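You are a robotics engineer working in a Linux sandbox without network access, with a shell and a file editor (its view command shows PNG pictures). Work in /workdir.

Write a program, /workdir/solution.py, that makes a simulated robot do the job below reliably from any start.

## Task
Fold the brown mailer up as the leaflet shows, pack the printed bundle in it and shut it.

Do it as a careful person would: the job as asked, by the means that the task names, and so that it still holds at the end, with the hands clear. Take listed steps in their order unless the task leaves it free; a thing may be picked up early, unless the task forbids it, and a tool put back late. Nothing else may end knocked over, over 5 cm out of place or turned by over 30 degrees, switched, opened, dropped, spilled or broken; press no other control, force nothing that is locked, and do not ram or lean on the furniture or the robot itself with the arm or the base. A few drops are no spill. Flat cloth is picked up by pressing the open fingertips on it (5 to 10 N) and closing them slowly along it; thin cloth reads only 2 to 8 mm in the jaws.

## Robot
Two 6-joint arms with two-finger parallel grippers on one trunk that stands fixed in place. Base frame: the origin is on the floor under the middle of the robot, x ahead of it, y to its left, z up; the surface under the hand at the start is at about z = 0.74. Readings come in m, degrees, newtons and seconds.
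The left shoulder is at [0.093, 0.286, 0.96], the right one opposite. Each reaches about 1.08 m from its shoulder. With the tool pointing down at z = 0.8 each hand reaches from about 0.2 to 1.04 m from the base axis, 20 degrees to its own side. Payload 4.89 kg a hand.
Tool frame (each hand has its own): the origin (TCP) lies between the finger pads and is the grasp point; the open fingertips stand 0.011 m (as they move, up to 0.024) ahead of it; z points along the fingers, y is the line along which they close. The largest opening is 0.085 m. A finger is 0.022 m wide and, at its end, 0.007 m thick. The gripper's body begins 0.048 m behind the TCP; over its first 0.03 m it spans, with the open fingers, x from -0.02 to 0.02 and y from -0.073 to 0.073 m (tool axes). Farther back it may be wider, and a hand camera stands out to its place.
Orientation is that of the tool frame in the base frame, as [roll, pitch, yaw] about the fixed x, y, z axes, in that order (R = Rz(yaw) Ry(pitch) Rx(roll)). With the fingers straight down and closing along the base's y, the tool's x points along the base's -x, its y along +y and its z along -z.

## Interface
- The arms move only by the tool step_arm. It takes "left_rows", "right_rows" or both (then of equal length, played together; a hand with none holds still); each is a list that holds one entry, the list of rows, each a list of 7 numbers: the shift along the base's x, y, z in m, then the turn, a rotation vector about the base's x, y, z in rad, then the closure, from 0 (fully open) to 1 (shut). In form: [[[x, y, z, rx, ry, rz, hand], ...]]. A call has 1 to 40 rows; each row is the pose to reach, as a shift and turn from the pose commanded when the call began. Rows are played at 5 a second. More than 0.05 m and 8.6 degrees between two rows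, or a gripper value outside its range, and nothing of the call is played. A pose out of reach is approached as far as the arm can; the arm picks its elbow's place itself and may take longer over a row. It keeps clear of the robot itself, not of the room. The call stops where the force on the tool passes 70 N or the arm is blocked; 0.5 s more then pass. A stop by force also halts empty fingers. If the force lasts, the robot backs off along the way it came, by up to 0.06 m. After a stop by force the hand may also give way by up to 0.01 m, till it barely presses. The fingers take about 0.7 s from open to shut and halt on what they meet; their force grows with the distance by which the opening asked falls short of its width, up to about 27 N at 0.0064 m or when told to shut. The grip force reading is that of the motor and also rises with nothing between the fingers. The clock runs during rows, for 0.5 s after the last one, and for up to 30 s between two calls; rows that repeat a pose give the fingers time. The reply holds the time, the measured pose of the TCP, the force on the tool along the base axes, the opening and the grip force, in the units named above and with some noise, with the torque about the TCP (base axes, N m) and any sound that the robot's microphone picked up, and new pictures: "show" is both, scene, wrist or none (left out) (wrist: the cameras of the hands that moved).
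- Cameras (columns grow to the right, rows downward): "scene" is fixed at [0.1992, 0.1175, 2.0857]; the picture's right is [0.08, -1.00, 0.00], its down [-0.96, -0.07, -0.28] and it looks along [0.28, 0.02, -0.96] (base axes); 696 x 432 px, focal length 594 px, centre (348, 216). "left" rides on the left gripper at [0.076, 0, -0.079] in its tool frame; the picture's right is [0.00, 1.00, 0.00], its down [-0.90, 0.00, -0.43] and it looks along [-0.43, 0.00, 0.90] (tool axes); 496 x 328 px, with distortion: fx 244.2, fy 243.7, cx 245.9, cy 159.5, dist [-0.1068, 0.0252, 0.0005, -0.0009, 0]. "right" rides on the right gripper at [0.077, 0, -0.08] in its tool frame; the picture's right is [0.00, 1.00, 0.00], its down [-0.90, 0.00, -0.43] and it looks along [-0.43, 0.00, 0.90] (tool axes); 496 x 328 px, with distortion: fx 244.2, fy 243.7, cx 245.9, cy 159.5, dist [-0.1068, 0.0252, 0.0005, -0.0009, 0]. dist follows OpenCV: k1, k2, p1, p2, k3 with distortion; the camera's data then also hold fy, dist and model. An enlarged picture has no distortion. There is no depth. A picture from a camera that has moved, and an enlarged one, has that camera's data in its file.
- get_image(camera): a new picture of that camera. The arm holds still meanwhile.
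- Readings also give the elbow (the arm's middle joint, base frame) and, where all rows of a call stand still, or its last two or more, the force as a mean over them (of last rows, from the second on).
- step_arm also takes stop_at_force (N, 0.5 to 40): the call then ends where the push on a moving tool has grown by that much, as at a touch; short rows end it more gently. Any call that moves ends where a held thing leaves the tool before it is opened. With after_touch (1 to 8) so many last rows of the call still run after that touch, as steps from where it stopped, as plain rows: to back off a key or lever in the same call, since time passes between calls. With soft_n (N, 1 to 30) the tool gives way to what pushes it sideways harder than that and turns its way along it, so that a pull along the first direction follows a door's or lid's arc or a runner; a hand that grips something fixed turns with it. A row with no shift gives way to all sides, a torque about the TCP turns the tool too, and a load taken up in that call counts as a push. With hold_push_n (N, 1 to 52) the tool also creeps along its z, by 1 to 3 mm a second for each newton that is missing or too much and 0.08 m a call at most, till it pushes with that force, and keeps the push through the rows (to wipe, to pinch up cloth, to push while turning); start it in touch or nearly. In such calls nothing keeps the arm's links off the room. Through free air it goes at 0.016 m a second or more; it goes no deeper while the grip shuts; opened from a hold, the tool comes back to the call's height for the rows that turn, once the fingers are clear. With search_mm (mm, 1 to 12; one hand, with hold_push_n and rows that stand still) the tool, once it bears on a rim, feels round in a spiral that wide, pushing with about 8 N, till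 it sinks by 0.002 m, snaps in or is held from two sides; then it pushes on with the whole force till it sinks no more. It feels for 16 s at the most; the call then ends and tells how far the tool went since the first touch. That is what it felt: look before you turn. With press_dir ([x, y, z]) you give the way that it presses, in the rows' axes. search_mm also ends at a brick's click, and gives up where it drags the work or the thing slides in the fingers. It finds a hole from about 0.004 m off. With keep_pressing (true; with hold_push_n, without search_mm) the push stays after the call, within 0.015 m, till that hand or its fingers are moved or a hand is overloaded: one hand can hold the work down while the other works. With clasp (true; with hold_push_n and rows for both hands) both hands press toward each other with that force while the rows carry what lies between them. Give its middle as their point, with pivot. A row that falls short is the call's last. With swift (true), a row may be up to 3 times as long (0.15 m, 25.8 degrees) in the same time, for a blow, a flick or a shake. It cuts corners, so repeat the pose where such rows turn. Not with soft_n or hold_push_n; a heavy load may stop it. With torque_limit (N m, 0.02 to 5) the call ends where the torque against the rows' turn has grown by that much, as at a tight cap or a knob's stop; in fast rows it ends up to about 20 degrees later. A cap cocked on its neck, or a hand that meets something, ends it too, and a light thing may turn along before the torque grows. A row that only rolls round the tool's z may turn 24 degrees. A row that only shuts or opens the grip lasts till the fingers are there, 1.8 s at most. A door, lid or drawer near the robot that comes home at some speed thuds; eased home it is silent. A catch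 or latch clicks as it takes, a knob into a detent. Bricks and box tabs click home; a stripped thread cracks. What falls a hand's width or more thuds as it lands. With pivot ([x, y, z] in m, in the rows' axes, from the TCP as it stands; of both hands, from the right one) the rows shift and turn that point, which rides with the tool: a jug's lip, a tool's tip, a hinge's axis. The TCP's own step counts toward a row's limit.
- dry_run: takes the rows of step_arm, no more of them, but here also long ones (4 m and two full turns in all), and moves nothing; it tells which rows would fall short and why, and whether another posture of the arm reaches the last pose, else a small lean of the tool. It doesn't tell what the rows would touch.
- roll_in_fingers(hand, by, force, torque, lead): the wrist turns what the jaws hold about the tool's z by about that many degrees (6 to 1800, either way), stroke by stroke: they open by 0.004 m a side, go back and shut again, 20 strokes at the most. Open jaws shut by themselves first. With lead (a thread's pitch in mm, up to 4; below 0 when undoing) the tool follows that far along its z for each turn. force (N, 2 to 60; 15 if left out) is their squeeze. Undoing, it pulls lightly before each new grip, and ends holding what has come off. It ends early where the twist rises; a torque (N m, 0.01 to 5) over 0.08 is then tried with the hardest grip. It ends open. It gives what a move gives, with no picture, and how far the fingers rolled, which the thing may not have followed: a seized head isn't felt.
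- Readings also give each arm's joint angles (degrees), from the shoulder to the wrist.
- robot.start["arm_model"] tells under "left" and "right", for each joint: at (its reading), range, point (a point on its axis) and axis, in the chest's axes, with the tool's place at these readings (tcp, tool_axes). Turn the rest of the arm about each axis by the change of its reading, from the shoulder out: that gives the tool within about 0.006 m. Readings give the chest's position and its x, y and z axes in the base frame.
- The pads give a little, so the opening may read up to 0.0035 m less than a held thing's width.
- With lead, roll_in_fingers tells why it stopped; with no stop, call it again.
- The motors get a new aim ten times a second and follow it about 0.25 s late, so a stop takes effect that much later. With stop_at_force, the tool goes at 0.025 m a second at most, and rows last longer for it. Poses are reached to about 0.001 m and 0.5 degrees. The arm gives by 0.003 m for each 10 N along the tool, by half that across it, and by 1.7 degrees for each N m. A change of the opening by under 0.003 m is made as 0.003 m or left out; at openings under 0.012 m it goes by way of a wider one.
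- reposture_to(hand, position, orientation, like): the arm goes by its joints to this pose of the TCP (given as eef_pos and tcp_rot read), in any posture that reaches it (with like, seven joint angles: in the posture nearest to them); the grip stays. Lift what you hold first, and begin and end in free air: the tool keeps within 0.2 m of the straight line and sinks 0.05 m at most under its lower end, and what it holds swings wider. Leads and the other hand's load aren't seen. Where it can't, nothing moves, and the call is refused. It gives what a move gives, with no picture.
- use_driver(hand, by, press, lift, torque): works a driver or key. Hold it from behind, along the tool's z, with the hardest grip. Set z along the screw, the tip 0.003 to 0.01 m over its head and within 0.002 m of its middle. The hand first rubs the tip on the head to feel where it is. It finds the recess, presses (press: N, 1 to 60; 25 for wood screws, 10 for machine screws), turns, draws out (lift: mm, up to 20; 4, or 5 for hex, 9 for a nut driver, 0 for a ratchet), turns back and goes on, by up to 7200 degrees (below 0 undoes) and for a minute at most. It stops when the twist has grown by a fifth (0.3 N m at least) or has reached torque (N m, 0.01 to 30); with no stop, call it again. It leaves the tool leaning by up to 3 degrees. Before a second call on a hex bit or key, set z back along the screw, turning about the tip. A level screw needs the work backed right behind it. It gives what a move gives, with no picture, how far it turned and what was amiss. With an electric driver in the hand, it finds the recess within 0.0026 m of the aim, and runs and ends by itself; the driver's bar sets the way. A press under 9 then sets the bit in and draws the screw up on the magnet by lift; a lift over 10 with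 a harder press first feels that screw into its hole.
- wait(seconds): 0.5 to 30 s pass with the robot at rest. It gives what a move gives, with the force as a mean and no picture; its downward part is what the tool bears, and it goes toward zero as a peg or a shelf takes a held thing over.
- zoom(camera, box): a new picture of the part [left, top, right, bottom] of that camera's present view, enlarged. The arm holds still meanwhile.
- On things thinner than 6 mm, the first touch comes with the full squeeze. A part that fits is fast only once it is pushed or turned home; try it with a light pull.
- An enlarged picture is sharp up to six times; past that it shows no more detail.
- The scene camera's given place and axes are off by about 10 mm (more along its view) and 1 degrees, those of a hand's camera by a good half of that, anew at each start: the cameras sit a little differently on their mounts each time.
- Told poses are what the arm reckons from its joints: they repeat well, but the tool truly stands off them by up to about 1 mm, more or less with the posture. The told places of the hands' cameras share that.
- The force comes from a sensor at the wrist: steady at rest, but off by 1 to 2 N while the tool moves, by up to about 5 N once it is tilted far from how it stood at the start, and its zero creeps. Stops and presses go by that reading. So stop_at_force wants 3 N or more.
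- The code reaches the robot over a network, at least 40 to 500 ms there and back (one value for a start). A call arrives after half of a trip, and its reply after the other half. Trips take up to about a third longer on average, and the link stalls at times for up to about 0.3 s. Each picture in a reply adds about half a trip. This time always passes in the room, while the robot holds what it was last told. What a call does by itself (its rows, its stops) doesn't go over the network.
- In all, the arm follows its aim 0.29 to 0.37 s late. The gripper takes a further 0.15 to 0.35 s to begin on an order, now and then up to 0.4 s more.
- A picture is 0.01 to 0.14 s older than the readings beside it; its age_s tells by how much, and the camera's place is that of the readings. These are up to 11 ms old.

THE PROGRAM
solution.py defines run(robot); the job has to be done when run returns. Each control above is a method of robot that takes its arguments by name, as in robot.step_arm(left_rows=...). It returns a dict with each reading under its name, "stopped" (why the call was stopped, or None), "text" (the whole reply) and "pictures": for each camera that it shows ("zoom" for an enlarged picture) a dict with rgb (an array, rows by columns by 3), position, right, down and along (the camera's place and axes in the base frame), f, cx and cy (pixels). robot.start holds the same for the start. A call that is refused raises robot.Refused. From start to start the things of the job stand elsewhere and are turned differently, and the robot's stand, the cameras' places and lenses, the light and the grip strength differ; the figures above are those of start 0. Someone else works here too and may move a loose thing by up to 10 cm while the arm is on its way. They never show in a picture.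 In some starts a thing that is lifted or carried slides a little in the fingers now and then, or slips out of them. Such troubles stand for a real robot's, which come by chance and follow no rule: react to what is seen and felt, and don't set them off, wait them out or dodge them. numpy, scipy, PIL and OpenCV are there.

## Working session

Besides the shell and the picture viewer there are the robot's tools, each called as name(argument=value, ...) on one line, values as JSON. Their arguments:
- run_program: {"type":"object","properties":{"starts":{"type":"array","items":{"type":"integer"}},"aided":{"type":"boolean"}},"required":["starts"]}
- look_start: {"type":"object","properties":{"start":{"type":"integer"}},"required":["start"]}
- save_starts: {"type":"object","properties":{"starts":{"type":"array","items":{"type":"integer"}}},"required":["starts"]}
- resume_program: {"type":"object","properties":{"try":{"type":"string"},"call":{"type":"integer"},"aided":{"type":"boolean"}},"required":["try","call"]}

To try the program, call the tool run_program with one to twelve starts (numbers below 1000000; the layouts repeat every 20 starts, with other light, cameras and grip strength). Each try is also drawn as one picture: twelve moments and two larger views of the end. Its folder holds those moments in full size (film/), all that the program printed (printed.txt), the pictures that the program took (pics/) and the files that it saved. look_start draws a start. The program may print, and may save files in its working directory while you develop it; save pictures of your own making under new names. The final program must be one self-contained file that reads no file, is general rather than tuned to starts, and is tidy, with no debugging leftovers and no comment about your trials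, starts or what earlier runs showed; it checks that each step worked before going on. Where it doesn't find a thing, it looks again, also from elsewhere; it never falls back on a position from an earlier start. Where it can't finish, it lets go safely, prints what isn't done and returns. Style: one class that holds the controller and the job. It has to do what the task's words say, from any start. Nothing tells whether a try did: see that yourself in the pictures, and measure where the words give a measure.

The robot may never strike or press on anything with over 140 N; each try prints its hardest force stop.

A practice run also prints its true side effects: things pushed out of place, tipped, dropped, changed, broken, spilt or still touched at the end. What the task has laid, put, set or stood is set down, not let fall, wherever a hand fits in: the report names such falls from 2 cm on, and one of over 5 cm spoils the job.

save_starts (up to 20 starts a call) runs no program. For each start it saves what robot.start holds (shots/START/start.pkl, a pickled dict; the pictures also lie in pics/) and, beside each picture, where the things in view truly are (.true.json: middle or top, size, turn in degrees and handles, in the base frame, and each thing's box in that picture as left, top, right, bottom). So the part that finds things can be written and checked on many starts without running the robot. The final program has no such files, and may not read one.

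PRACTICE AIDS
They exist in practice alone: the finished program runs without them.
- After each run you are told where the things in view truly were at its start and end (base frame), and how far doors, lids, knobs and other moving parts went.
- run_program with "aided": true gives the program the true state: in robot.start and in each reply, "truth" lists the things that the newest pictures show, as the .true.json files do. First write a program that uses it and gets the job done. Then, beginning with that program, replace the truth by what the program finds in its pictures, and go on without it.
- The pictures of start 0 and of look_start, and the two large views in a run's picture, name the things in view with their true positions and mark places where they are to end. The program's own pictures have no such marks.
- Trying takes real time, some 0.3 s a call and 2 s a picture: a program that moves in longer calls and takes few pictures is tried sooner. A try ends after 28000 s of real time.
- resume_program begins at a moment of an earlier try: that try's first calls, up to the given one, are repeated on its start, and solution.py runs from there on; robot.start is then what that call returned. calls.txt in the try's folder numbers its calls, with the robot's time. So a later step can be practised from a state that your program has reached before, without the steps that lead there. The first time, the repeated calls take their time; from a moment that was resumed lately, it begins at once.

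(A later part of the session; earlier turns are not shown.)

View /workdir/dev/a.png

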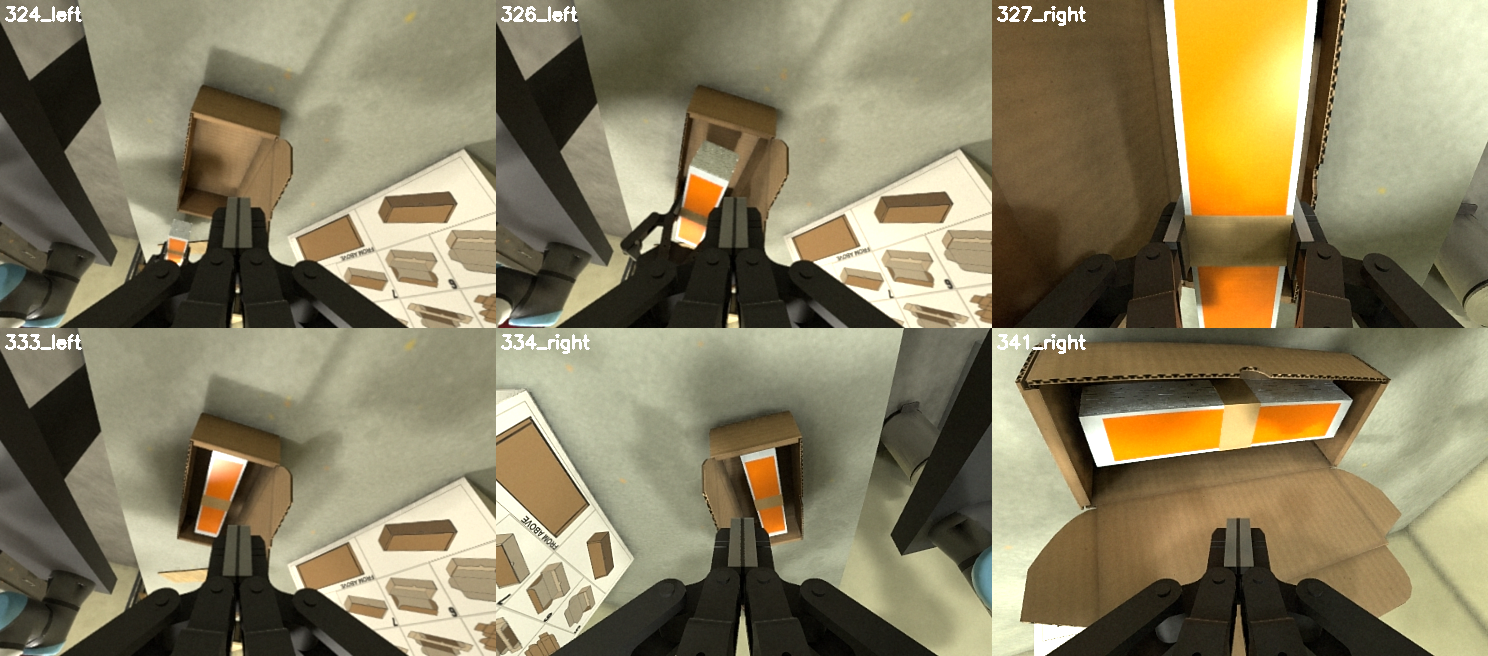

